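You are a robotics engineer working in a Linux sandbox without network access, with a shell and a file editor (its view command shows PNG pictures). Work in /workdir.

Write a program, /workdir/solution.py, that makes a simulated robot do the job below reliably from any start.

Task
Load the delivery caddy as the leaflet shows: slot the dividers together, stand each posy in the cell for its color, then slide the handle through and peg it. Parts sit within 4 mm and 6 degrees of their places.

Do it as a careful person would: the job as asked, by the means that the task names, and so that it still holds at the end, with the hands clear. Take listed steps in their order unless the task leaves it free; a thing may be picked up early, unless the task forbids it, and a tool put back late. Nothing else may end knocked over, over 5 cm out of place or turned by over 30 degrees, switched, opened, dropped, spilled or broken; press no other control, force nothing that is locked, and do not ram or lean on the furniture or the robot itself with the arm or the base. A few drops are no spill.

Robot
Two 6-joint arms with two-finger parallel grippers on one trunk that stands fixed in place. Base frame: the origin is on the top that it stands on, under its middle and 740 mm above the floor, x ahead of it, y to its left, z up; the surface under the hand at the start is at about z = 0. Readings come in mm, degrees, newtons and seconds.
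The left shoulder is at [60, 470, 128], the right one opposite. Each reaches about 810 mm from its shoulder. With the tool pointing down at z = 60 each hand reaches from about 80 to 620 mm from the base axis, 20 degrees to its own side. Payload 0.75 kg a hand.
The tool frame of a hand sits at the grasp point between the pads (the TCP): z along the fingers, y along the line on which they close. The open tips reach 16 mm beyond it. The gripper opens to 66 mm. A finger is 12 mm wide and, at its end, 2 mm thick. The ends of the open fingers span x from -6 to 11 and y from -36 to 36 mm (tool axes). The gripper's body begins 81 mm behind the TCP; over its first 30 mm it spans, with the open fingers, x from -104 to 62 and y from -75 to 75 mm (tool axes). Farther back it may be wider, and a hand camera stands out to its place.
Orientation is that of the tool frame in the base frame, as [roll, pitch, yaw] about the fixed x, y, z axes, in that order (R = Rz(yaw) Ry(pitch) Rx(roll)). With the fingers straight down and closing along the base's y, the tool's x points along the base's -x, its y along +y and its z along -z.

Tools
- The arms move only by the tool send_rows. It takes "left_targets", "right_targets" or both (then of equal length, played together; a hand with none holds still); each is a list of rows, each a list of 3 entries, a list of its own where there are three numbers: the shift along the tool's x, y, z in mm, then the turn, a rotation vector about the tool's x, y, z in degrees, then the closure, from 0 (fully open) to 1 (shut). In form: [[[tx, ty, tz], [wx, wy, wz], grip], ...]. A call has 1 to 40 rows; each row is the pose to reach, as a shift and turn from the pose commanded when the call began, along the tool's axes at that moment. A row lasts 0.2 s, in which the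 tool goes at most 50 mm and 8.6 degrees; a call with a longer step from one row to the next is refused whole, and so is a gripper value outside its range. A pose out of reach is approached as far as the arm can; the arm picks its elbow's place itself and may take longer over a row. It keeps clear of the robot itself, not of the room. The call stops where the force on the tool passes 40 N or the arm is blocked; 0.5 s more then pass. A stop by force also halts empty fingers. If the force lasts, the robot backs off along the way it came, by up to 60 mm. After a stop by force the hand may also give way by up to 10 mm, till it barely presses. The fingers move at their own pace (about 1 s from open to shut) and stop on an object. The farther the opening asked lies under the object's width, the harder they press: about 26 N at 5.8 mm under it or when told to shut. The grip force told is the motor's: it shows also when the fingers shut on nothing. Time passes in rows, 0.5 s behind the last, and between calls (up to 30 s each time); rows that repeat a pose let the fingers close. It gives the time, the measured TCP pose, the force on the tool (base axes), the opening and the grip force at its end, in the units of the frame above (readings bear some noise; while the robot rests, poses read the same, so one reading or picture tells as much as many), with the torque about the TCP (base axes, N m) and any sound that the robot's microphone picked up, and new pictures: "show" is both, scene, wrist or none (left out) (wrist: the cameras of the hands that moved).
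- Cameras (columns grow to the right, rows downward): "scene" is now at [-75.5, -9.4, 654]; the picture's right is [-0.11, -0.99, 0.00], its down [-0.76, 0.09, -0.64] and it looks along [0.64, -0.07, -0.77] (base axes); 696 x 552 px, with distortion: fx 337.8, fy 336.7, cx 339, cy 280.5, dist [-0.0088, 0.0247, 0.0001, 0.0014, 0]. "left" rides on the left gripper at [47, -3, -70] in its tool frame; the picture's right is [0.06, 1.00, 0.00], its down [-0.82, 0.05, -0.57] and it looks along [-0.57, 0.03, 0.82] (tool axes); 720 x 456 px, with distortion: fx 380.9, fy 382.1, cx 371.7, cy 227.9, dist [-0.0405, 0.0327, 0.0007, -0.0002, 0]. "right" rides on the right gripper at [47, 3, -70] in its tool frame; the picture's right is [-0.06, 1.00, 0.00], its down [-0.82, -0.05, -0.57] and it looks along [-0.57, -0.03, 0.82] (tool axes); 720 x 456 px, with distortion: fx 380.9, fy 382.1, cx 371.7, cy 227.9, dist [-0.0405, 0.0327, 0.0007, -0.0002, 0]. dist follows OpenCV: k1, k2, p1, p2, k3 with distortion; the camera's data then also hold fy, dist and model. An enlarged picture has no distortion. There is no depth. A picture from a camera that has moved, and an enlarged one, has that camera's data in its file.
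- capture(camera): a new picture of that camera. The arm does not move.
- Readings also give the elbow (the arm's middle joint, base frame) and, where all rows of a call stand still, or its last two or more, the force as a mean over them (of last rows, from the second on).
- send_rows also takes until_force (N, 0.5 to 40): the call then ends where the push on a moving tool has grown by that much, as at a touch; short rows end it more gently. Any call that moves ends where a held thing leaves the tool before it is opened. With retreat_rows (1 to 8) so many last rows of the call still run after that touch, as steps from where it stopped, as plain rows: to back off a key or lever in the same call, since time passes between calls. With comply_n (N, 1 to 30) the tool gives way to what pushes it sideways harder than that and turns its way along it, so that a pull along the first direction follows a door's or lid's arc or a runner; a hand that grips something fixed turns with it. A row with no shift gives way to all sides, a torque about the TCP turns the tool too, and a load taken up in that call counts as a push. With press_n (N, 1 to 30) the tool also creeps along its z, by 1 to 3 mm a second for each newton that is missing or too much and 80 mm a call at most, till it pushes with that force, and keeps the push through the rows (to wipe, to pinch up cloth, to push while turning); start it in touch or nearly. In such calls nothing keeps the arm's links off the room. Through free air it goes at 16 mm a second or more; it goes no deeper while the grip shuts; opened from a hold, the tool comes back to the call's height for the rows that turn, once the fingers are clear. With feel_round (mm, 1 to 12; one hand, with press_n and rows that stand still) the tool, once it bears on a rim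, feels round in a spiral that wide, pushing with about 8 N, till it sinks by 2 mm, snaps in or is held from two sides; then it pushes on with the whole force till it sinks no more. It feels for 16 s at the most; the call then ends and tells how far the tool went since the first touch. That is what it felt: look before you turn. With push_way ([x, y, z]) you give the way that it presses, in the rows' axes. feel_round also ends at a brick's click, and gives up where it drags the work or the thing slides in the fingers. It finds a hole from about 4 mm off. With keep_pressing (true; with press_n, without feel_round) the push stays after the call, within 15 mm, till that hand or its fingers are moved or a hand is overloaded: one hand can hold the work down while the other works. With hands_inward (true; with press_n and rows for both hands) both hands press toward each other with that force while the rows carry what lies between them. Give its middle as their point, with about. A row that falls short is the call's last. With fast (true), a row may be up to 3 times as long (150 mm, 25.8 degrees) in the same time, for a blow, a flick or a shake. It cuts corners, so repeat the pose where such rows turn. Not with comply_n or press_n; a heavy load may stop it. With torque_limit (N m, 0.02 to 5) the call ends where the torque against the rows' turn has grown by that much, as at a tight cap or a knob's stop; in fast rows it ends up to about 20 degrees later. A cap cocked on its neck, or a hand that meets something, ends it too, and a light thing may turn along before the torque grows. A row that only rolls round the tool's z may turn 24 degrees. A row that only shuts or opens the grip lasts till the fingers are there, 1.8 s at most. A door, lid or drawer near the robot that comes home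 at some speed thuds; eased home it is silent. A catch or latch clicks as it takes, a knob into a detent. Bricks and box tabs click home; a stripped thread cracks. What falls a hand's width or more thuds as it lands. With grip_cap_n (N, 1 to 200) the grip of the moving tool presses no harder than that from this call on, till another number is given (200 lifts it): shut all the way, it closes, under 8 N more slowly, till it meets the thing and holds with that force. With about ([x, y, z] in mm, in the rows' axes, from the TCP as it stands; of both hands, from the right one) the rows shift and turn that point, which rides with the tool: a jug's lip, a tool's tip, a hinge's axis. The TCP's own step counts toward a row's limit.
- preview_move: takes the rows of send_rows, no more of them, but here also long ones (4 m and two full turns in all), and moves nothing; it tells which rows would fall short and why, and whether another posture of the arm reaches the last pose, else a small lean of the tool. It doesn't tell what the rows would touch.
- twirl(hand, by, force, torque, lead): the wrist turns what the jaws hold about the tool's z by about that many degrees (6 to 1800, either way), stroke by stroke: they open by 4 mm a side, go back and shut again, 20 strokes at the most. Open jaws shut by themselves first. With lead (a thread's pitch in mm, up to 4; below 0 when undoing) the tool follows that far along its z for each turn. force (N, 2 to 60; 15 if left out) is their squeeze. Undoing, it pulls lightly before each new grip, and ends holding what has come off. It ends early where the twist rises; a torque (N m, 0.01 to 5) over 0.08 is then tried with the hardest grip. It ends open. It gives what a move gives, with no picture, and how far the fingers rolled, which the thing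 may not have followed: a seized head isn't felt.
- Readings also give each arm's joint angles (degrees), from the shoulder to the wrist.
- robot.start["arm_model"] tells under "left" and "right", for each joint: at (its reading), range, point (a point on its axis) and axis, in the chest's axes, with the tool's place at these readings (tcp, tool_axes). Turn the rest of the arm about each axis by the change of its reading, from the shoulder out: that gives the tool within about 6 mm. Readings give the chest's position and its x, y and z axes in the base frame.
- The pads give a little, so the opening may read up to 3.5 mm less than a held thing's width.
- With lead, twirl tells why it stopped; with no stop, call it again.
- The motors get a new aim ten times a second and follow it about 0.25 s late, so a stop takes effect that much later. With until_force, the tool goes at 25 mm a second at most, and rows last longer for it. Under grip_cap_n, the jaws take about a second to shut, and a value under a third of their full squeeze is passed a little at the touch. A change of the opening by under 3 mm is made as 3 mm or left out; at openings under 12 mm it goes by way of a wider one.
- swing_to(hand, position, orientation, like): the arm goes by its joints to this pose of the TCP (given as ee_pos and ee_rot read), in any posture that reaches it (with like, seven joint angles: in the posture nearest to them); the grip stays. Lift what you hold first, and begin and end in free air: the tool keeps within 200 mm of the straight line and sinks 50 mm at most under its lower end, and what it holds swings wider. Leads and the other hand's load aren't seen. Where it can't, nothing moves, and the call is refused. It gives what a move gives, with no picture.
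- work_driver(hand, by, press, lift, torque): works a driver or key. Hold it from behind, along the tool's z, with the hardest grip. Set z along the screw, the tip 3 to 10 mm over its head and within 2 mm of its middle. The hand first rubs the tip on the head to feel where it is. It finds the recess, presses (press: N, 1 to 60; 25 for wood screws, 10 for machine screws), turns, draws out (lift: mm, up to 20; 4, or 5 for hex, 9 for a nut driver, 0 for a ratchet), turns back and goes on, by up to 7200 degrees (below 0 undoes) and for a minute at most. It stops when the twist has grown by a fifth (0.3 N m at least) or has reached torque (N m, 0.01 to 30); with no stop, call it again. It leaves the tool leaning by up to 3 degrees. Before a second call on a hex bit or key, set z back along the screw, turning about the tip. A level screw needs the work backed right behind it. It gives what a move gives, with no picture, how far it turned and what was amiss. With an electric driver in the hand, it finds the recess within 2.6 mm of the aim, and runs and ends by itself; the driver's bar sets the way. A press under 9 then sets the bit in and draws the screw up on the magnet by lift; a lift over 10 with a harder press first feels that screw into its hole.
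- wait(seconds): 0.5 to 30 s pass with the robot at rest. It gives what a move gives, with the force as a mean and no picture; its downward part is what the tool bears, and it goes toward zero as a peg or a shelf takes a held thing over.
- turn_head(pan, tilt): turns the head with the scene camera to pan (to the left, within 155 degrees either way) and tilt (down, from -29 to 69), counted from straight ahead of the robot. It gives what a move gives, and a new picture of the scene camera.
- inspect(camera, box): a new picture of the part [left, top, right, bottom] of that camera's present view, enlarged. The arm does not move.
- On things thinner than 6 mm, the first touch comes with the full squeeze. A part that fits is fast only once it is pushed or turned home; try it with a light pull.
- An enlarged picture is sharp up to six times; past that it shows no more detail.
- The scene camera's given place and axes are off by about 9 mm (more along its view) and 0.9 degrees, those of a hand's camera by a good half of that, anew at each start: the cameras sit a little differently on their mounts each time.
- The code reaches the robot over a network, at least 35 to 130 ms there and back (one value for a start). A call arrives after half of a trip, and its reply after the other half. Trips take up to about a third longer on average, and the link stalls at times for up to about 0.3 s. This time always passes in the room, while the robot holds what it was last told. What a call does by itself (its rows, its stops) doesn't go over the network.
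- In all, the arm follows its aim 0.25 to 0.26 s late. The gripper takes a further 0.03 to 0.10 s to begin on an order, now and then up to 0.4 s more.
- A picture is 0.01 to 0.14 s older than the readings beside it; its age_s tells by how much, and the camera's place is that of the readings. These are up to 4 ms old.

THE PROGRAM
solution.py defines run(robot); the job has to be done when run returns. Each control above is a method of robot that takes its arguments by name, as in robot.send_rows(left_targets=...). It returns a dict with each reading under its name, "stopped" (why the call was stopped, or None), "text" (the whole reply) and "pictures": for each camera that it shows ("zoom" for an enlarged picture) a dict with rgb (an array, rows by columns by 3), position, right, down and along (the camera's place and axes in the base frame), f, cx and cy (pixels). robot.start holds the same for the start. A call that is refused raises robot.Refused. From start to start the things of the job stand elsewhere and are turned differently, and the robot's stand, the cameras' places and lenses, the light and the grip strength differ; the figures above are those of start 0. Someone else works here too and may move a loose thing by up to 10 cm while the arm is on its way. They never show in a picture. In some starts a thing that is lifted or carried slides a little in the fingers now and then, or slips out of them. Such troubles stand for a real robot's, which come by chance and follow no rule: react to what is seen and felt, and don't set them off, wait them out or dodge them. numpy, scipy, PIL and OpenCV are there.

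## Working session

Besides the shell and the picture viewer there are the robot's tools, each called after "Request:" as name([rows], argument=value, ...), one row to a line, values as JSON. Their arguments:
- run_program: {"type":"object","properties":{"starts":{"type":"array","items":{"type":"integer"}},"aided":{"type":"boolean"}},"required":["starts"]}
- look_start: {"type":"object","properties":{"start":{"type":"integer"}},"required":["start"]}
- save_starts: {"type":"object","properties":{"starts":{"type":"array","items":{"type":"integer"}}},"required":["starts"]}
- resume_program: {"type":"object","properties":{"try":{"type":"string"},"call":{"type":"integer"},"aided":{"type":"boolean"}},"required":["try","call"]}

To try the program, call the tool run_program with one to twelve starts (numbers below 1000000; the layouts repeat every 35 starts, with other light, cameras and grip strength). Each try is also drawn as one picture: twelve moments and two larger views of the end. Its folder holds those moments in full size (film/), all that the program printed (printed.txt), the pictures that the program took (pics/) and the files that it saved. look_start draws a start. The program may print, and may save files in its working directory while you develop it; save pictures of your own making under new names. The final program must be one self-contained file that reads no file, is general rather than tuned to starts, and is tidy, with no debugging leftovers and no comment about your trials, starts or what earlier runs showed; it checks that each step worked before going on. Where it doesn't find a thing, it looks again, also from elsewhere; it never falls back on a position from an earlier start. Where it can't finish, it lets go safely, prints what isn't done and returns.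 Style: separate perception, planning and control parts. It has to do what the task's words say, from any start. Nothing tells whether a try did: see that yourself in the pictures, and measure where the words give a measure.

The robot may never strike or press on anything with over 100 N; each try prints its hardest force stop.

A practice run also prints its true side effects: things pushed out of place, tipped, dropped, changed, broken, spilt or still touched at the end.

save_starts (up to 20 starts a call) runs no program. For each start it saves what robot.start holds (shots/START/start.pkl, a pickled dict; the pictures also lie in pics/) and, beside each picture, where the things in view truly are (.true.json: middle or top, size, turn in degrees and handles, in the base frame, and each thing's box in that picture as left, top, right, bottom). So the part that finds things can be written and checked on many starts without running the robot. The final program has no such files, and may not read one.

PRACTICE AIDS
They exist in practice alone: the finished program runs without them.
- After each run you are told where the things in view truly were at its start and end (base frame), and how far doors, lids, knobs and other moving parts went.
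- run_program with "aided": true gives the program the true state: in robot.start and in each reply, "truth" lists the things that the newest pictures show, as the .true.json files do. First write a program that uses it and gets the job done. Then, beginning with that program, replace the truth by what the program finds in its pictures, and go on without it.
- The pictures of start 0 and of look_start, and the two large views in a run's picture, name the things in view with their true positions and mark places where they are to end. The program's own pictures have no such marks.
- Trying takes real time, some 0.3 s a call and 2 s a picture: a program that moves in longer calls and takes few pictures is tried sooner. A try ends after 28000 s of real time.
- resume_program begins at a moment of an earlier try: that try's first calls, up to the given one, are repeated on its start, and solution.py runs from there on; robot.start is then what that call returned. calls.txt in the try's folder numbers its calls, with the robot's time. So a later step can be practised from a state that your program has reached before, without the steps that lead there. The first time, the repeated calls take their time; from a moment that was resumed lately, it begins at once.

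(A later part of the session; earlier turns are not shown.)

```bash
cd /workdir; d=$(ls -d runs/* | tail -1); cat $d/out.txt; ls $d/pics/*.png | xargs -n1 basename | tr '\n' ' '
```

```text
scene 0.9288928892889289 [  4.55   9.07 -13.71  -0.89   0.21   0.43]
left 0.86 871 [ 2.64 -0.93 -2.26  2.55  0.2  -0.24] 0.2
left 0.92 735 [-0.74 -1.06 -2.39  0.07 -0.12 -0.13] 0.16
left 0.92 749 [-0.91 -0.09 -0.19 -0.17  0.2   0.15] 0.17
left 0.88 744 [-0.24 -0.63 -0.1  -0.01  0.03  0.05] 0.15
left 0.92 974 [-0.37  0.48 -0.58  0.1   0.1   0.07] 0.17
left 0.93 783 [ 0.15 -0.28 -0.17  0.05  0.01  0.08] 0.17
left 0.89 650 [-0.56  0.36  0.24  0.12  0.03 -0.05] 0.15
left 0.93 776 [ 0.26  1.13 -0.44  0.14 -0.03 -0.06] 0.14
[ 0.21 -0.38  0.15 -1.9   0.46 -0.02  1.71  0.4  -3.88  0.42  0.19 -0.05 -0.86 -2.79 -3.87  0.19  0.29 -0.19] [1.2  0.79 0.86 0.84 0.52 0.62 1.19 1.45]
right 0.94 867 [-9.13  8.38 -4.92  2.   -1.82 -1.64] 0.16
right 0.9 716 [-4.72 -6.18 -3.28  0.44  0.73  0.57] 0.15
right 0.91 769 [-1.79 -0.64 -1.02 -0.88  0.09 -0.64] 0.16
right 0.93 563 [-1.26  0.25 -0.1   0.02  0.01 -0.11] 0.14
right 0.92 763 [ 0.51  0.05  0.43 -0.03 -0.09 -0.03] 0.14
right 0.91 955 [ 0.01  0.21  0.7  -0.58  0.14  0.3 ] 0.14
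right 0.9 855 [-0.18 -1.45  0.63 -0.09  0.24  0.13] 0.13
right 0.92 864 [-0.13  1.5   1.91 -1.33  0.31 -0.03] 0.13
[ -0.45  -0.12  -0.43   2.03   3.26  -1.57   1.43  -0.51 -11.05  -0.04   0.66  -0.57  10.69  -2.68  -1.71   0.06   0.47  -0.01] [ 0.91  1.39  1.43  1.71  0.89  9.06  1.63 25.09]
[ 56.07  -6.7  116.37 112.97  34.2   14.87]
[ 56.07  -6.7  116.37 112.97  34.2  104.87]
[  56.07   -6.7   116.37  112.97   34.2  -165.13]
open 66 107.6 [ 249.2 -200.5  262.7] F [-1.7, -2.3, -2.3] o 66.0 0.1  
open 40 109.1 [ 249.4 -200.5  263.2] F [-1.3, -1.6, -2.1] o 40.0 0.1  
open 20 110.4 [ 249.5 -200.5  263.4] F [-0.4, -1.3, 0.2] o 20.0 0.1  
open 0 111.8 [ 249.7 -201.   263.7] F [-1.0, -2.1, -1.9] o 0.0 20.9  
open 66 113.7 [ 249.8 -200.9  263.6] F [0.5, -0.6, -0.4] o 66.0 0.1  
posy 0.8484848484848485 84 [ 133.05 -151.48   -0.  ]
    [-0.6 -1.1  0.4]    [-0.1  0.1 -1.5]    [-0.6 -0.4  0.9]    [0.2 0.9 0.1]    [-0.2 -0.2 -0.3]
z 134 125.3 [ 134.6 -151.8  137. ] F [-0.1, 3.0, 5.0] o 31.8 6.6  
[([134.0, -151.0, 62.0], 0)]
    [ 0.4 -0.2 -0.5]    [-1.2 -0.9 -0.5]    [-0.3  0.3  0. ]
z 128 131.9 [ 135.1 -148.5  129.8] F [0.0, 1.9, 0.1] o 39.4 6.9  
[([134.0, -151.0, 62.0], 0)]
    [-0.1  0.4  0.7]    [-0.  -0.9 -0.6]    [-0.6 -0.4  0. ]    [0.8 0.5 0.2]    [-0.3  0.1  0.4]
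z 120 140.4 [ 133.8 -150.3  120. ] F [0.2, -0.3, 2.5] o 39.0 8.0  
[([134.0, -151.0, 62.0], 0)]
    [-0.9  1.   0.8]    [0.5 0.9 0.7]    [-0.4 -0.3 -0.5]    [ 0.1 -1.1 -1.1]    [-0.1  1.6  1.6]    [ 0.4 -0.4 -0.6]
z 110 150.5 [ 135.3 -150.   111.2] F [1.1, 2.7, 0.3] o 38.0 6.9  
[([134.0, -152.0, 62.0], 0)]
    [ 0.4  0.9 -0.1]    [-0.2 -0.9 -0.4]    [-0.3  0.2  0.8]    [-1.1 -0.5 -1.1]    [ 0.8  0.4 -0.1]    [0.7 0.5 0.3]
z 100 160.8 [ 134.9 -150.2   99.7] F [3.0, 1.4, 5.8] o 34.5 8.2  
[([133.0, -152.0, 62.0], 0)]
    [-0.5  0.5 -0.2]    [ 0.2 -1.   0.5]    [-0.7 -0.5 -0.5]    [-0.3 -0.2 -0.6]    [0.5 0.7 0.9]    [-0.5  0.6 -1.3]
z 90 171.3 [ 134.4 -148.9   90.6] F [0.7, 2.9, 0.8] o 32.7 8.0  
[([133.0, -152.0, 62.0], 0)]
    [-0.9  1.1  1.1]    [ 0.7  0.3 -1.1]    [ 0.4 -0.7  0.7]    [-0.   0.8 -0.1]    [ 1.1 -0.8 -1.1]    [-1.7  0.7  1.2]
z 80 181.7 [ 136.3 -150.    78.4] F [-1.1, 0.9, 3.2] o 30.2 7.2  
[([133.0, -152.0, 62.0], 0)]
    [0.2 0.1 0.6]    [-0.2  0.1 -0.6]    [-0.2 -0.5  0.1]    [-0.1 -0.2  0.9]    [-0.8  0.6 -0.2]    [ 0.5 -1.4 -1.3]
z 70 192.2 [ 134.3 -146.3   73.4] F [-0.4, 0.6, 0.7] o 30.7 5.7  
[([130.0, -150.0, 62.0], 0)]
    [-0.4  1.2 -0.8]    [-0.7 -1.7  0.1]    [ 0.2  0.5 -1. ]    [ 0.5 -0.5 -0.6]    [-0.5  1.1  1.5]    [0.8 1.6 0.6]
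z 60 201.7 [ 133.2 -150.9   59.7] F [0.5, 3.2, 7.3] o 50.6 6.2  
[([132.0, -151.0, 62.0], 0)]
000_left.png 000_right.png 000_scene.png 006_zoom.png 009_left.png 011_left.png 014_left.png 016_left.png 019_left.png 021_left.png 024_left.png 027_left.png 031_right.png 033_right.png 036_right.png 038_right.png 041_right.png 043_right.png 046_right.png 048_right.png 052_zoom.png 055_zoom.png 058_zoom.png 062_right.png 064_right.png 066_right.png 068_right.png 071_right.png 073_zoom.png 081_zoom.png 082_right.png 089_zoom.png 090_right.png 099_zoom.png 100_right.png 112_zoom.png 113_right.png 124_zoom.png 125_right.png 136_zoom.png 137_right.png 148_zoom.png 149_right.png 160_zoom.png 161_right.png 171_zoom.png 172_right.png 
```

```bash
cd /workdir/dev; ls -la . src; wc -l src/*.py; cat build.py; cat src/a_geometry.py src/b_kit.py
```

```text
.:
total 7692
drwxr-xr-x 4 agent agent    4096 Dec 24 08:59 .
drwxr-xr-x 7 agent agent    4096 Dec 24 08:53 ..
drwxr-xr-x 2 agent agent    4096 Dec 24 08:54 __pycache__
-rw-r--r-- 1 agent agent     248 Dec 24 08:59 build.py
-rw-r--r-- 1 agent agent  660965 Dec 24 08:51 cal.pkl
-rw-r--r-- 1 agent agent    2701 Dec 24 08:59 dbg.py
-rw-r--r-- 1 agent agent    1984 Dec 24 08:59 e1.py
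-rw-r--r-- 1 agent agent    1743 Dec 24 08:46 f1.py
-rw-r--r-- 1 agent agent    1690 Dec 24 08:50 f2.py
-rw-r--r-- 1 agent agent    1748 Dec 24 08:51 f3.py
-rw-r--r-- 1 agent agent    1206 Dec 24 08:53 f4.py
-rw-r--r-- 1 agent agent     455 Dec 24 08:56 f5.py
-rw-r--r-- 1 agent agent    2344 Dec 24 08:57 g1.py
-rw-r--r-- 1 agent agent    1159 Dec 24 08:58 g2.py
-rw-r--r-- 1 agent agent    1939 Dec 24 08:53 kin.py
-rw-r--r-- 1 agent agent 4099158 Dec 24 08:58 m.png
-rw-r--r-- 1 agent agent 2973923 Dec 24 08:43 m1.png
-rwxr-xr-x 1 agent agent      62 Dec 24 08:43 mk.sh
-rw-r--r-- 1 agent agent     649 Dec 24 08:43 mont.py
-rw-r--r-- 1 agent agent   37529 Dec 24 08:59 sol.py
drwxr-xr-x 2 agent agent    4096 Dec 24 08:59 src
-rw-r--r-- 1 agent agent     871 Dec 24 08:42 summ.py
-rw-r--r-- 1 agent agent    6712 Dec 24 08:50 vis.py
-rw-r--r-- 1 agent agent    1461 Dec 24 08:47 x2.py
-rw-r--r-- 1 agent agent    2541 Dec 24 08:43 xlib.py

src:
total 56
drwxr-xr-x 2 agent agent  4096 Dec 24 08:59 .
drwxr-xr-x 4 agent agent  4096 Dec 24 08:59 ..
-rw-r--r-- 1 agent agent  6075 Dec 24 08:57 a_geometry.py
-rw-r--r-- 1 agent agent  5540 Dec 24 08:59 b_kit.py
-rw-r--r-- 1 agent agent  4938 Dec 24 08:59 c_robot.py
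-rw-r--r-- 1 agent agent 10953 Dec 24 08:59 d_vision.py
-rw-r--r-- 1 agent agent  1900 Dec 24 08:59 e_calib.py
-rw-r--r-- 1 agent agent  8123 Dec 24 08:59 h_control.py
  170 src/a_geometry.py
  101 src/b_kit.py
   97 src/c_robot.py
  205 src/d_vision.py
   41 src/e_calib.py
  163 src/h_control.py
  777 total
import glob,sys
src=''.join(open(f).read() for f in sorted(glob.glob('/workdir/dev/src/*.py')))
open('/workdir/dev/sol.py','w').write(src)
extra=''.join('\n\n'+open(f).read() for f in sys.argv[1:])
open('/workdir/solution.py','w').write(src+extra)
"""Loads the delivery caddy: dividers, posies, handle bar and pegs, in the leaflet's order.

Lengths are in mm and angles in degrees. Poses are 4x4 matrices in the world frame, which is the
base frame as the scene camera sees it, levelled so that the table is at z = 0.
"""
import itertools

import cv2
import numpy as np
from numpy.linalg import inv, norm
from scipy.optimize import least_squares
from scipy.spatial import ConvexHull
from scipy.spatial.transform import Rotation

# ======================================================================================
# Geometry
# ======================================================================================
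X, Y, Z = np.eye(3)
HANDS = ("left", "right")


class Setback(Exception):
    """A step did not go as planned; the scene has to be looked at again."""


def unit(v):
    v = np.asarray(v, float)
    return v / (norm(v, axis=-1, keepdims=True) + 1e-12)


def shift(*offset):
    pose = np.eye(4)
    pose[:3, 3] = np.ravel(offset)
    return pose


def turn(vector):
    pose = np.eye(4)
    pose[:3, :3] = cv2.Rodrigues(np.radians(np.asarray(vector, float)))[0]
    return pose


def turn_of(pose):
    return Rotation.from_matrix(pose[..., :3, :3]).as_rotvec(degrees=True)


def twist(six):
    """The pose for a shift (first three numbers) and a rotation vector (last three)."""
    return shift(six[:3]) @ turn(six[3:])


def twist_of(pose):
    return np.concatenate([pose[..., :3, 3], turn_of(pose)], axis=-1)


def apply(pose, points):
    return np.asarray(points, float) @ pose[:3, :3].T + pose[:3, 3]


def flat_pose(x, y, yaw=0.0, z=0.0):
    return shift(x, y, z) @ turn(Z * yaw)


def heading(v):
    return np.degrees(np.arctan2(v[1], v[0]))


def angle_between(a, b):
    return np.degrees(np.arccos(np.clip(unit(a) @ unit(b), -1, 1)))


def between(a, b, fractions):
    """Poses on the straight way from pose a to pose b."""
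    way, spin = b[:3, 3] - a[:3, 3], turn_of(inv(a) @ b)
    return np.array([shift(way * f) @ a @ turn(spin * f) for f in fractions])


def prism(polygon, axis, low, high):
    """Corners of a polygon that is drawn out along an axis."""
    return np.vstack([np.insert(np.array(polygon, float), axis, v, 1) for v in (low, high)])


def cuboid(x0, x1, y0, y1, z0, z1):
    return prism([(x0, y0), (x1, y0), (x1, y1), (x0, y1)], 2, z0, z1)


def prism_edges(corners):
    n = len(corners) // 2
    rims = [(corners[k + i], corners[k + (i + 1) % n]) for k in (0, n) for i in range(n)]
    return rims + [(corners[i], corners[i + n]) for i in range(n)]


def mirrored(half):
    """A polygon from its half with positive first coordinates."""
    return list(half) + [(-a, b) for a, b in reversed(half)]


def circle(radius, z, n=24):
    a = np.arange(n) * 2 * np.pi / n
    return np.c_[radius * np.cos(a), radius * np.sin(a), np.full(n, float(z))]


def ring_edges(points):
    return list(zip(points, np.roll(points, 1, axis=0)))


class Shape:
    """A rigid model: edges for the cameras, convex pieces that hide what is behind them, and
    blocks (pose, half sizes, is a cylinder) and balls (x, y, z, radius) for keeping clear."""

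    def __init__(self, edges, pieces, blocks=(), balls=(), spacing=3.0):
        points, tangents = [np.zeros((0, 3))], [np.zeros((0, 3))]
        for a, b in np.array(edges, float):
            n = max(1, int(norm(b - a) / spacing))
            points.append(a + np.outer((np.arange(n) + 0.5) / n, b - a))
            tangents.append(np.tile(unit(b - a), (n, 1)))
        self.points, self.tangents = np.vstack(points), np.vstack(tangents)
        self.pieces = pieces
        self.corners = np.vstack(pieces)
        self.planes = [np.unique(ConvexHull(p).equations.round(4), axis=0) for p in pieces]
        self.blocks, self.balls = blocks, np.array(balls, float)

    def edges_from(self, eye):
        return self.points, self.tangents

    def hides(self, points, eye, grown=-0.15):
        """Which points are hidden from the eye; all in the shape's own frame."""
        hidden = np.zeros(len(points), bool)
        for planes in self.planes:
            height = points @ planes[:, :3].T + planes[:, 3] - grown
            slope = (eye - points) @ planes[:, :3].T
            slope[np.abs(slope) < 1e-9] = 1e-9
            crossing = -height / slope
            enters = np.where(slope < 0, crossing, 0).max(1).clip(0, None)
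            leaves = np.where(slope > 0, crossing, 1).min(1).clip(None, 1)
            hidden |= enters < leaves
        return hidden


class TurnedShape(Shape):
    """A shape that is round about its z axis. Flanks are pairs of (radius, z)."""

    def __init__(self, rims, flanks, profiles, blocks, balls, spacing):
        edges = [e for r, z in rims for e in ring_edges(circle(r, z, max(12, int(6.3 * r / spacing))))]
        pieces = [np.vstack([circle(r, z, 16) for r, z in profile]) for profile in profiles]
        super().__init__(edges, pieces, blocks, balls, spacing)
        self.flanks, self.spacing = flanks, spacing

    def edges_from(self, eye):
        points, tangents = [self.points], [self.tangents]
        for (r0, z0), (r1, z1) in self.flanks:
            cosine = (r0 + (r1 - r0) / (z1 - z0) * (eye[2] - z0)) / (norm(eye[:2]) + 1e-9)
            if abs(cosine) >= 1:
                continue
            for a in np.arctan2(eye[1], eye[0]) + np.array([1, -1]) * np.arccos(cosine):
                out = np.array([np.cos(a), np.sin(a), 0])
                start, way = r0 * out + z0 * Z, (r1 - r0) * out + (z1 - z0) * Z
                n = max(1, int(norm(way) / self.spacing))
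                points.append(start + np.outer((np.arange(n) + 0.5) / n, way))
                tangents.append(np.tile(unit(way), (n, 1)))
        return np.vstack(points), np.vstack(tangents)


def block(x0, x1, y0, y1, z0, z1):
    low, high = np.array([x0, y0, z0], float), np.array([x1, y1, z1], float)
    return shift((low + high) / 2), np.abs(high - low) / 2, False


def drum(radius, z0, z1):
    return shift(0, 0, (z0 + z1) / 2), np.array([radius, radius, abs(z1 - z0) / 2]), True


# ======================================================================================
# The kit. The caddy's frame has x along it to the robot's right and y across it, away.
# ======================================================================================
FLOOR = 8.0                     # top of the caddy's floor
RIM = 55.0                      # top of its long walls
POST_INNER, POST_OUTER, POST_TOP = 126.0, 136.0, 172.0
PITCH = 63.0                    # from one short divider to the next
ROW = 31.5                      # from the long divider to the middle of a cell
HANDLE_HEIGHT = 150.0
DIVIDER_HEIGHT = 44.0
BAR_HALF, PEG_HOLE = 168.0, 146.0
SHANK = 26.0
POSY_HEIGHT = 124.0


def caddy_shape():
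    edges, pieces, blocks = [], [cuboid(-136, 136, -70, 70, 0, FLOOR)], [block(-136, 136, -70, 70, 0, FLOOR)]
    outline = [(70, 0), (70, RIM), (20, 75), (20, 166), (14, POST_TOP)]
    eye = 9.75
    low, high = HANDLE_HEIGHT - eye, HANDLE_HEIGHT + eye
    for s in (1, -1):
        a, b = s * POST_INNER, s * POST_OUTER
        edges += prism_edges(prism(mirrored(outline), 0, a, b)) + prism_edges(cuboid(a, b, -eye, eye, low, high))
        pieces += [prism(mirrored(outline[:3]), 0, a, b), prism(mirrored([(20, high)] + outline[3:]), 0, a, b),
                   cuboid(a, b, -20, 20, 50, low), cuboid(a, b, eye, 20, 50, 166), cuboid(a, b, -eye, -20, 50, 166),
                   cuboid(-136, 136, s * 62, s * 70, 0, RIM - 0.5)]
        edges += [((-126, s * y, z), (126, s * y, z)) for y, z in ((70, 0), (70, RIM - 0.5), (62, RIM - 0.5), (62, FLOOR))]
        edges += [((a, -62, FLOOR), (a, 62, FLOOR))] + [((a, y, FLOOR), (a, y, RIM)) for y in (62, -62)]
        blocks += [block(a, b, -20, 20, 0, POST_TOP + 2), block(a, b, -70, 70, 0, 64), block(a, b, -45, 45, 0, 75),
                   block(-136, 136, s * 62, s * 70, 0, RIM)]
    return Shape(edges, pieces, blocks)


def divider_shape(half, notches, up):
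    """Its frame is in the middle of the lower edge, x along it. Notches open upward or downward."""
    notched = [(x + dx, z) for x in notches
               for dx, z in ((-4.6, 44), (-2.6, 40), (-2.6, 22), (2.6, 22), (2.6, 40), (4.6, 44))]
    outline = [(x, z if up else 44 - z) for x, z in [(half, 0), (-half, 0), (-half, 44)] + notched + [(half, 44)]]
    cuts = [-half - 2.6] + list(notches) + [half + 2.6]
    pieces = [cuboid(a + 2.6, b - 2.6, -2, 2, 0, 44) for a, b in zip(cuts, cuts[1:])]
    pieces.append(cuboid(-half, half, -2, 2, 0 if up else 44, 22))
    balls = [(x, 0, z, 2) for x in np.linspace(2 - half, half - 2, int(half / 6)) for z in (2, 22, 42)]
    return Shape(prism_edges(prism(outline, 1, -2, 2)), pieces, [block(-half, half, -2, 2, 0, 44)], balls, 2.0)


def bar_shape():
    """Its frame is in its middle, x along it, z along the peg holes."""
    body, tips = (prism(mirrored([(r, -r), (r, r)]), 0, -x, x) for r, x in ((9, BAR_HALF - 9), (6, BAR_HALF)))
    edges = prism_edges(body)[8:] + prism_edges(tips)[:8] + list(zip(body, tips))
    for x, z in itertools.product((PEG_HOLE, -PEG_HOLE), (9, -9)):
        edges += ring_edges(circle(5.3, z) + x * X)
    balls = [(x, y, z, 3) for x in np.linspace(-165, 165, 25) for y in (6, -6) for z in (6, -6)]
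    return Shape(edges, [np.vstack([body, tips])], [block(-BAR_HALF, BAR_HALF, -9, 9, -9, 9)], balls)


def peg_shape():
    """Its frame is under the head; the shank points along -z."""
    head, shank = [(8, 0), (8, 20)], [(2, -SHANK), (4, 6 - SHANK), (4, 0)]
    return TurnedShape(head + shank[:1], [head, shank[:2], shank[1:]], [head, shank],
                       [drum(8, 0, 20), drum(4, -SHANK, 0)],
                       [(0, 0, 12, 8), (0, 0, 8, 8), (0, 0, -6, 4), (0, 0, -14, 4), (0, 0, -22, 4)], 1.0)


def posy_shape():
    """Its frame is under the vase."""
    body, neck = [(24, 0), (26, 2), (26, 43), (14, 60)], [(14, 60), (14, 76)]
    lip, rose = [(16, 77), (16, 80)], [(14, 80), (21, 100), (22, 114), (15, POSY_HEIGHT)]
    balls = [(0, 0, 27, 26), (0, 0, 66, 16), (0, 0, 103, 21)] + [(*p, 8) for z in (8, 37) for p in circle(18, z, 10)]
    return TurnedShape([(25.6, 1.2), (25.8, 43), (16, 79)], [body[1:3], body[2:], neck], [body, neck, lip, rose],
                       [drum(26, 0, 48), drum(19, 0, 60), drum(16, 0, 90), drum(21, 90, POSY_HEIGHT)], balls, 2.0)


def rack_shape():
    """Its frame is on the table under the middle of the long divider's groove."""
    rails = [(2.6, 13), (-33.4, -2.6), (-69.4, -38.6), (-86, -74.6)]
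    pieces = [cuboid(-135, 135, a, b, 6, 16) for a, b in rails] + [cuboid(-135, 135, -86, 13, 0, 6)]
    blocks = [block(-135, 135, a, b, 0, 16) for a, b in rails] + [block(-135, 135, -86, 13, 0, 6)]
    return Shape([e for p in pieces for e in prism_edges(p)], pieces, blocks, spacing=5.0)


SHAPES = {"caddy": caddy_shape(), "long divider": divider_shape(125.5, (-PITCH, 0, PITCH), True),
          "short divider": divider_shape(61.5, (0,), False), "bar": bar_shape(), "peg": peg_shape(),
          "posy": posy_shape(), "rack": rack_shape()}


class Thing:
    """Something on the table or in a hand, where it was last seen."""

    def __init__(self, kind, pose, colour=None, shape=None):
        self.kind, self.pose, self.colour = kind, pose, colour
        self.shape = shape or SHAPES[kind]
        self.seat = None            # its pose in the caddy's frame, once it is put in

    @property
    def position(self):
        return self.pose[:3, 3]

    def __str__(self):
        return f"{self.colour} {self.kind}" if self.colour else self.kind
```

```bash
cd /workdir/dev; cat src/c_robot.py src/d_vision.py
```

```text
# ======================================================================================
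# The robot's model
# ======================================================================================
UPPER_ARM, FOREARM, HAND = np.array([59.55, 0.0, 300.0]), 300.0, 199.74
FULL_OPENING = 66.0


def rotations(axis, degrees):
    c, s = np.cos(np.radians(degrees)), np.sin(np.radians(degrees))
    i, j = (axis + 1) % 3, (axis + 2) % 3
    r = np.zeros(np.shape(degrees) + (3, 3))
    r[..., axis, axis], r[..., i, i], r[..., j, j], r[..., i, j], r[..., j, i] = 1, c, c, -s, s
    return r


def pointing(yaw=0.0, lean=0.0, roll=0.0):
    """Fingers down with the hand's camera looking toward yaw; a lean swings the tips that way."""
    return turn(Z * yaw) @ turn(Y * -lean) @ turn(X * roll) @ np.diag([-1.0, 1, -1, 1])


class ArmModel:
    """Kinematics of one arm, with what its camera has shown about the errors of the readings."""

    SPREAD = np.array([1, 0.5, 0.5, 2.5, 2.5, 1.5, 3, 3, 6, 1, 1, 1, 15, 15, 6, 0.6, 0.6, 1.2])

    def __init__(self, hand, camera_in_tool):
        self.side = 1 if hand == "left" else -1
        self.shoulder = np.array([60.0, 470.0 * self.side, 128.0])
        self.nominal_camera = camera_in_tool
        self.set_errors(np.zeros(18))

    def set_errors(self, errors):
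        """Six joint offsets, then the twists of the camera's mount and of the arm's base."""
        self.errors = errors
        self.camera = self.nominal_camera @ twist(errors[6:12])
        self.base = shift(300, 0, 0) @ twist(errors[12:]) @ shift(-300, 0, 0)

    def chain(self, q):
        """Tool pose, elbow and wrist as the robot itself reckons them."""
        q = np.moveaxis(np.asarray(q, float), -1, 0)
        upper = rotations(2, -self.side * q[0]) @ rotations(1, q[1])
        fore = upper @ rotations(1, q[2])
        elbow = self.shoulder + upper @ UPPER_ARM
        wrist = elbow + fore[..., 2] * FOREARM
        tool = np.zeros(q.shape[1:] + (4, 4))
        tool[..., :3, :3] = fore @ rotations(2, -self.side * q[3]) @ rotations(1, q[4]) @ rotations(2, -self.side * q[5])
        tool[..., :3, 3], tool[..., 3, 3] = wrist + tool[..., :3, 2] * HAND, 1
        return tool, elbow, wrist

    def solve(self, tool):
        """Joint angles for tool poses as the robot reckons them; NaN where out of reach."""
        w = tool[..., :3, 3] - tool[..., :3, 2] * HAND - self.shoulder
        upper, crank = norm(UPPER_ARM), np.arctan2(UPPER_ARM[0], UPPER_ARM[2])
        cosine = ((w ** 2).sum(-1) - upper ** 2 - FOREARM ** 2) / (2 * upper * FOREARM)
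        bend = np.where(np.abs(cosine) <= 1, np.arccos(np.clip(cosine, -1, 1)), np.nan)
        waist = np.degrees(np.arctan2(w[..., 1], w[..., 0]))
        lift = np.degrees(np.arctan2(norm(w[..., :2], axis=-1), w[..., 2]) - crank
                          - np.arctan2(FOREARM * np.sin(bend), upper + FOREARM * cosine))
        bend = np.degrees(bend + crank)
        m = np.swapaxes(rotations(2, waist) @ rotations(1, lift + bend), -1, -2) @ tool[..., :3, :3]
        roll, spin = np.arctan2(m[..., 1, 2], m[..., 0, 2]), np.arctan2(m[..., 2, 1], -m[..., 2, 0])
        pitch = np.arccos(np.clip(m[..., 2, 2], -1, 1))
        return np.stack([-self.side * waist, lift, bend, *np.degrees([-self.side * roll, pitch, -self.side * spin])], -1)

    def tool(self, q):
        """Where the tool truly is at these joint readings."""
        return self.base @ self.chain(q + self.errors[:6])[0]

    def joints(self, pose):
        """The joint readings at which the tool truly is at the pose."""
        return self.solve(inv(self.base) @ pose) - self.errors[:6]

    def joints_of_picture(self, told_camera):
        return self.solve(told_camera @ inv(self.nominal_camera))

    def friction(self, q):
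        """Middle and half width of the band of (command - reading) in which each joint rests."""
        tool, elbow, wrist = self.chain(q)
        out = rotations(2, -self.side * np.asarray(q)[..., 0])[..., 0]
        e, w, g = (((p - self.shoulder) * out).sum(-1) / 100 for p in (elbow, wrist, wrist + tool[..., :3, 2] * 95))
        shoulder_load, elbow_load = 0.87 * e + 0.48 * w + 0.74 * g, 0.48 * (w - e) + 0.74 * (g - e)
        middle, half = np.zeros(np.shape(q)), np.ones(np.shape(q)) * [0.11, 0.52, 0.15, 0.16, 0.28, 0.11]
        middle[..., 1], middle[..., 2] = -0.2 - 0.16 * shoulder_load, -0.125 * elbow_load
        half[..., 1] += 0.105 * np.abs(shoulder_load)
        half[..., 2] += 0.085 * np.abs(elbow_load)
        return middle, half


FINGER = [(16, -3, 9, 2.5), (0, -7, 13, 9), (-25, -14, 20, 18), (-50, -21, 27, 27), (-81, -21, 27, 27)]


def finger_sections(opening, side):
    """Corners of a finger's cross sections, from (z, least x, greatest x, thickness), tip first."""
    return np.array([[(x, side * (opening / 2 + y), z) for x in (x0, x1) for y in (0, thick)]
                     for z, x0, x1, thick in FINGER], float)


# ======================================================================================
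# Perception: pictures, and fitting a shape's edges to them
# ======================================================================================
def told_pose(picture):
    u, _, vt = np.linalg.svd(np.array([picture["right"], picture["down"], picture["along"]]).T)
    pose = shift(picture["position"])
    pose[:3, :3] = u @ vt
    return pose


class View:
    """A picture with its lens and the true pose of its camera."""

    DIRECTIONS = 8

    def __init__(self, picture, pose):
        self.rgb, self.pose, self.told = np.asarray(picture["rgb"]), pose, told_pose(picture)
        self.size = np.array(self.rgb.shape[1::-1])
        self.focal = np.array([picture["f"], picture.get("fy", picture["f"])])
        self.centre = np.array([picture["cx"], picture["cy"]]) - 0.5
        self.dist = np.array(picture.get("dist", np.zeros(5)), float)
        self.log = cv2.GaussianBlur(np.log(self.rgb.astype(np.float32) + 12), (0, 0), 0.8)
        self.blind = np.zeros(self.rgb.shape[:2], np.uint8)
        self._distances = None

    @property
    def eye(self):
        return self.pose[:3, 3]

    def depth(self, points):
        return (points - self.eye) @ self.pose[:3, 2]

    def project(self, points):
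        local = (np.asarray(points, float) - self.eye) @ self.pose[:3, :3]
        x, y = np.moveaxis(local[..., :2] / np.maximum(local[..., 2:], 2), -1, 0)
        r = np.minimum(x * x + y * y, 3)
        k1, k2, p1, p2, k3 = self.dist
        gain = 1 + r * (k1 + r * (k2 + r * k3)) + 2 * p1 * np.clip(y, -2, 2) + 2 * p2 * np.clip(x, -2, 2)
        return np.stack([x * gain + p2 * r, y * gain + p1 * r], -1) * self.focal + self.centre

    def rays(self, pixels):
        seen = (np.asarray(pixels, float).reshape(-1, 1, 2) - self.centre) / self.focal
        straight = cv2.undistortPoints(seen, np.eye(3), self.dist)[:, 0]
        return unit(np.c_[straight, np.ones(len(straight))]) @ self.pose[:3, :3].T

    def on_level(self, pixels, z):
        rays = self.rays(pixels)
        return self.eye + rays * ((z - self.eye[2]) / np.minimum(rays[:, 2:], -1e-3))

    def at(self, image, pixels):
        u, v = np.moveaxis(np.clip(np.rint(pixels), 0, self.size - 1).astype(int), -1, 0)
        return image[v, u]

    def shows(self, points, others=()):
        """Which points are in the picture, and hidden neither by the robot nor by other things."""
        pixels = self.project(points)
        shown = (self.depth(points) > 15) & ((pixels > 3) & (pixels < self.size - 4)).all(-1)
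        shown &= self.at(self.blind, pixels) == 0
        for other in others:
            corners = apply(other.pose, other.shape.corners)
            near = shown.copy()
            if self.depth(corners).min() > 15:
                box = self.project(corners)
                near &= ((pixels > box.min(0) - 15) & (pixels < box.max(0) + 15)).all(-1)
            if near.any():
                back = inv(other.pose)
                shown[near] = ~other.shape.hides(apply(back, points[near]), apply(back, self.eye), grown=0.4)
        return shown

    def cover(self, corners, rim):
        """Marks what a convex piece of the robot hides, and a rim of pixels round it."""
        if self.depth(corners).max() > 15:
            hull = cv2.convexHull(np.clip(self.project(corners), -9000, 9000).astype(np.int32))
            cv2.fillConvexPoly(self.blind, hull, 1)
            cv2.polylines(self.blind, [hull], True, 1, max(1, int(2 * rim)))

    def edge_distances(self):
        """For each direction, how far every pixel is from an edge that faces about that way."""
        if self._distances is None:
            smooth = cv2.GaussianBlur(self.log, (0, 0), 0.8)
            gx, gy = cv2.Sobel(smooth, -1, 1, 0), cv2.Sobel(smooth, -1, 0, 1)
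            edges = cv2.Canny((gx * 125).astype(np.int16), (gy * 125).astype(np.int16), 14, 26, L2gradient=True) > 0
            doubled = np.arctan2(2 * (gx * gy).sum(2), (gx * gx - gy * gy).sum(2))
            self._distances = np.array([
                cv2.distanceTransform((~(edges & (np.cos(doubled - a) > 0.75))).astype(np.uint8), cv2.DIST_L2, 3)
                for a in np.arange(self.DIRECTIONS, dtype=np.float32) * 2 * np.pi / self.DIRECTIONS])
        return self._distances

    def edge_support(self, pixels, normals, tolerance):
        """From 0 to 1: how near each pixel is to an edge with that normal."""
        direction = np.rint(np.arctan2(normals[..., 1], normals[..., 0]) / np.pi * self.DIRECTIONS).astype(int)
        u, v = np.moveaxis(np.clip(np.rint(pixels), 0, self.size - 1).astype(int), -1, 0)
        return np.maximum(0, 1 - np.minimum(self.edge_distances()[direction % self.DIRECTIONS, v, u], 999) / tolerance)

    def nearest_edges(self, pixels, normals, span):
        """Offset along each normal to the likeliest edge within the span, and that edge's weight."""
        steps = np.arange(-span - 2, span + 3)
        profile = 0
        for aside in (-1.5, 0, 1.5):
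            xy = ((pixels + aside * normals[:, ::-1] * [-1, 1])[:, None] + steps[:, None] * normals[:, None])
            profile = profile + cv2.remap(self.log, xy.astype(np.float32), None, cv2.INTER_LINEAR,
                                          borderMode=cv2.BORDER_REPLICATE) / 3
        slope = norm(profile[:, 2:] - profile[:, :-2], axis=2) / 2
        mid, steps = slope[:, 1:-1], steps[2:-2]
        peaks = (mid >= slope[:, :-2]) & (mid >= slope[:, 2:]) & (mid > 0.022)
        score = peaks * np.minimum(mid, 0.12) * np.exp(-0.5 * (steps / (0.6 * span)) ** 2)
        i, j = np.arange(len(score)), score.argmax(1)
        a, b, c = slope[i, j], slope[i, j + 1], slope[i, j + 2]
        offset = steps[j] + np.clip(0.5 * (a - c) / np.minimum(a - 2 * b + c, -1e-9), -1, 1)
        return offset, (score[i, j] > 0) * np.minimum(b / 0.08, 1)


class Outline:
    """The edge points of a shape that a view shows, and how they move with a twist about a pivot."""

    def __init__(self, view, shape, pose, pivot, others):
        eye = apply(inv(pose), view.eye)
        points, tangents = shape.edges_from(eye)
        facing = ~shape.hides(points, eye)
        points, tangents = apply(pose, points[facing]), tangents[facing] @ pose[:3, :3].T
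        shown = view.shows(points, others)
        self.view, self.share = view, shown.mean() if len(shown) else 0.0
        self.points, tangents = points[shown], tangents[shown]
        self.pixels = view.project(self.points)
        self.normals = unit(view.project(self.points + 0.1 * tangents) - self.pixels)[:, ::-1] * [-1, 1]
        axes, arms = pivot[:3, :3].T, self.points - pivot[:3, 3]
        motions = list(axes) + [np.radians(np.cross(axis, arms)) for axis in axes]
        self.motion = np.stack([view.project(self.points + 0.01 * m) - self.pixels for m in motions], -1) / 0.01


class Fit:
    """A pose found in pictures: the share of shown edge points that lie on edges, their number,
    the share of the outline in sight, and the information on a twist about the pivot."""

    def __init__(self, pose, quality=0.0, count=0, share=0.0, information=None):
        self.pose, self.quality, self.count, self.share, self.information = pose, quality, count, share, information

    def good(self, quality=0.6, count=30):
        return self.quality >= quality and self.count >= count


def likely_twists(outlines, spread, how_many=3):
    """A coarse-to-fine random search for the twists that bring the outlines onto edges."""
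    random = np.random.default_rng(0)
    picks = [(o, slice(None, None, max(1, len(o.pixels) * len(outlines) // 220))) for o in outlines]
    motion = np.vstack([o.motion[pick] for o, pick in picks])
    effect = np.einsum("nij,nik->jk", motion, motion) / len(motion)
    step = 1.3 * np.sqrt(np.diag(effect) @ spread ** 2)
    best = np.zeros((1, 6))
    for level in itertools.count():
        scatter = np.linalg.cholesky(inv(np.diag((1.3 * spread) ** -2.0) + (level > 0) * 2 * effect / step ** 2))
        tried = np.vstack([best, best[random.integers(len(best), size=1200)] + random.normal(size=(1200, 6)) @ scatter.T])
        tolerance = max(2.5, 0.6 * step)
        score = sum(o.view.edge_support(o.pixels[pick] + np.tensordot(tried, o.motion[pick], (1, 2)),
                                        o.normals[pick], tolerance).sum(1) for o, pick in picks) / len(motion)
        tried = tried[np.argsort(0.004 * ((tried / spread) ** 2).sum(1) - score)[:200]]
        best = []
        while len(tried) and len(best) < 6:
            best.append(tried[0])
            apart = tried - tried[0]
            tried = tried[((apart @ effect) * apart).sum(1) > max(3.0, 0.3 * step) ** 2]
        best = np.array(best)
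        if step < 3.5:
            return best[:how_many]
        step *= 0.55


def refine(views, shape, pose, spread, pivot, others, offset, spans=(5, 4, 3, 2)):
    """Robust Gauss-Newton steps from the pose twisted by the offset."""
    carried, prior = inv(pivot) @ pose, np.diag(spread ** -2.0)
    for span in spans:
        moved = pivot @ twist(offset)
        outlines = [o for o in (Outline(v, shape, moved @ carried, moved, others) for v in views) if len(o.pixels)]
        if not outlines:
            return Fit(pose)
        found = [o.view.nearest_edges(o.pixels, o.normals, span) for o in outlines]
        gap, strength = (np.concatenate(part) for part in zip(*found))
        slopes = np.vstack([np.einsum("ni,nij->nj", o.normals, o.motion) for o in outlines])
        change = np.zeros(6)
        for _ in range(5):
            weight = 0.3 * strength / (1 + ((gap - slopes @ change) / (0.35 * span)) ** 2) ** 2
            information = slopes.T @ (slopes * weight[:, None])
            change = np.linalg.solve(information + prior, slopes.T @ (weight * gap) - prior @ offset)
        offset = twist_of(twist(offset) @ twist(change))
    on_edge = (strength > 0) & (np.abs(gap - slopes @ change) < 1.3)
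    return Fit(pivot @ twist(offset) @ carried, on_edge.mean(), int(on_edge.sum()),
               max(o.share for o in outlines), information + prior)


def locate(views, shape, pose, spread, others=(), pivot=None):
    """Finds the shape near the pose. The spread is that of a twist about the pivot, which unless
    given has the world's axes and lies at the shape's origin."""
    spread = np.maximum(np.array(spread, float), 1e-3)
    pivot = shift(pose[:3, 3]) if pivot is None else pivot
    outlines = [o for o in (Outline(v, shape, pose, pivot, others) for v in views) if len(o.pixels) > 8]
    if not outlines:
        return Fit(pose)
    fits = [refine(views, shape, pose, spread, pivot, others, t) for t in likely_twists(outlines, spread)]

    def merit(fit):
        away = twist_of(inv(pivot) @ fit.pose @ inv(pose) @ pivot) / spread
        return fit.quality * fit.count / (fit.count + 15) - 0.004 * away @ away
    return max(fits, key=merit)
```

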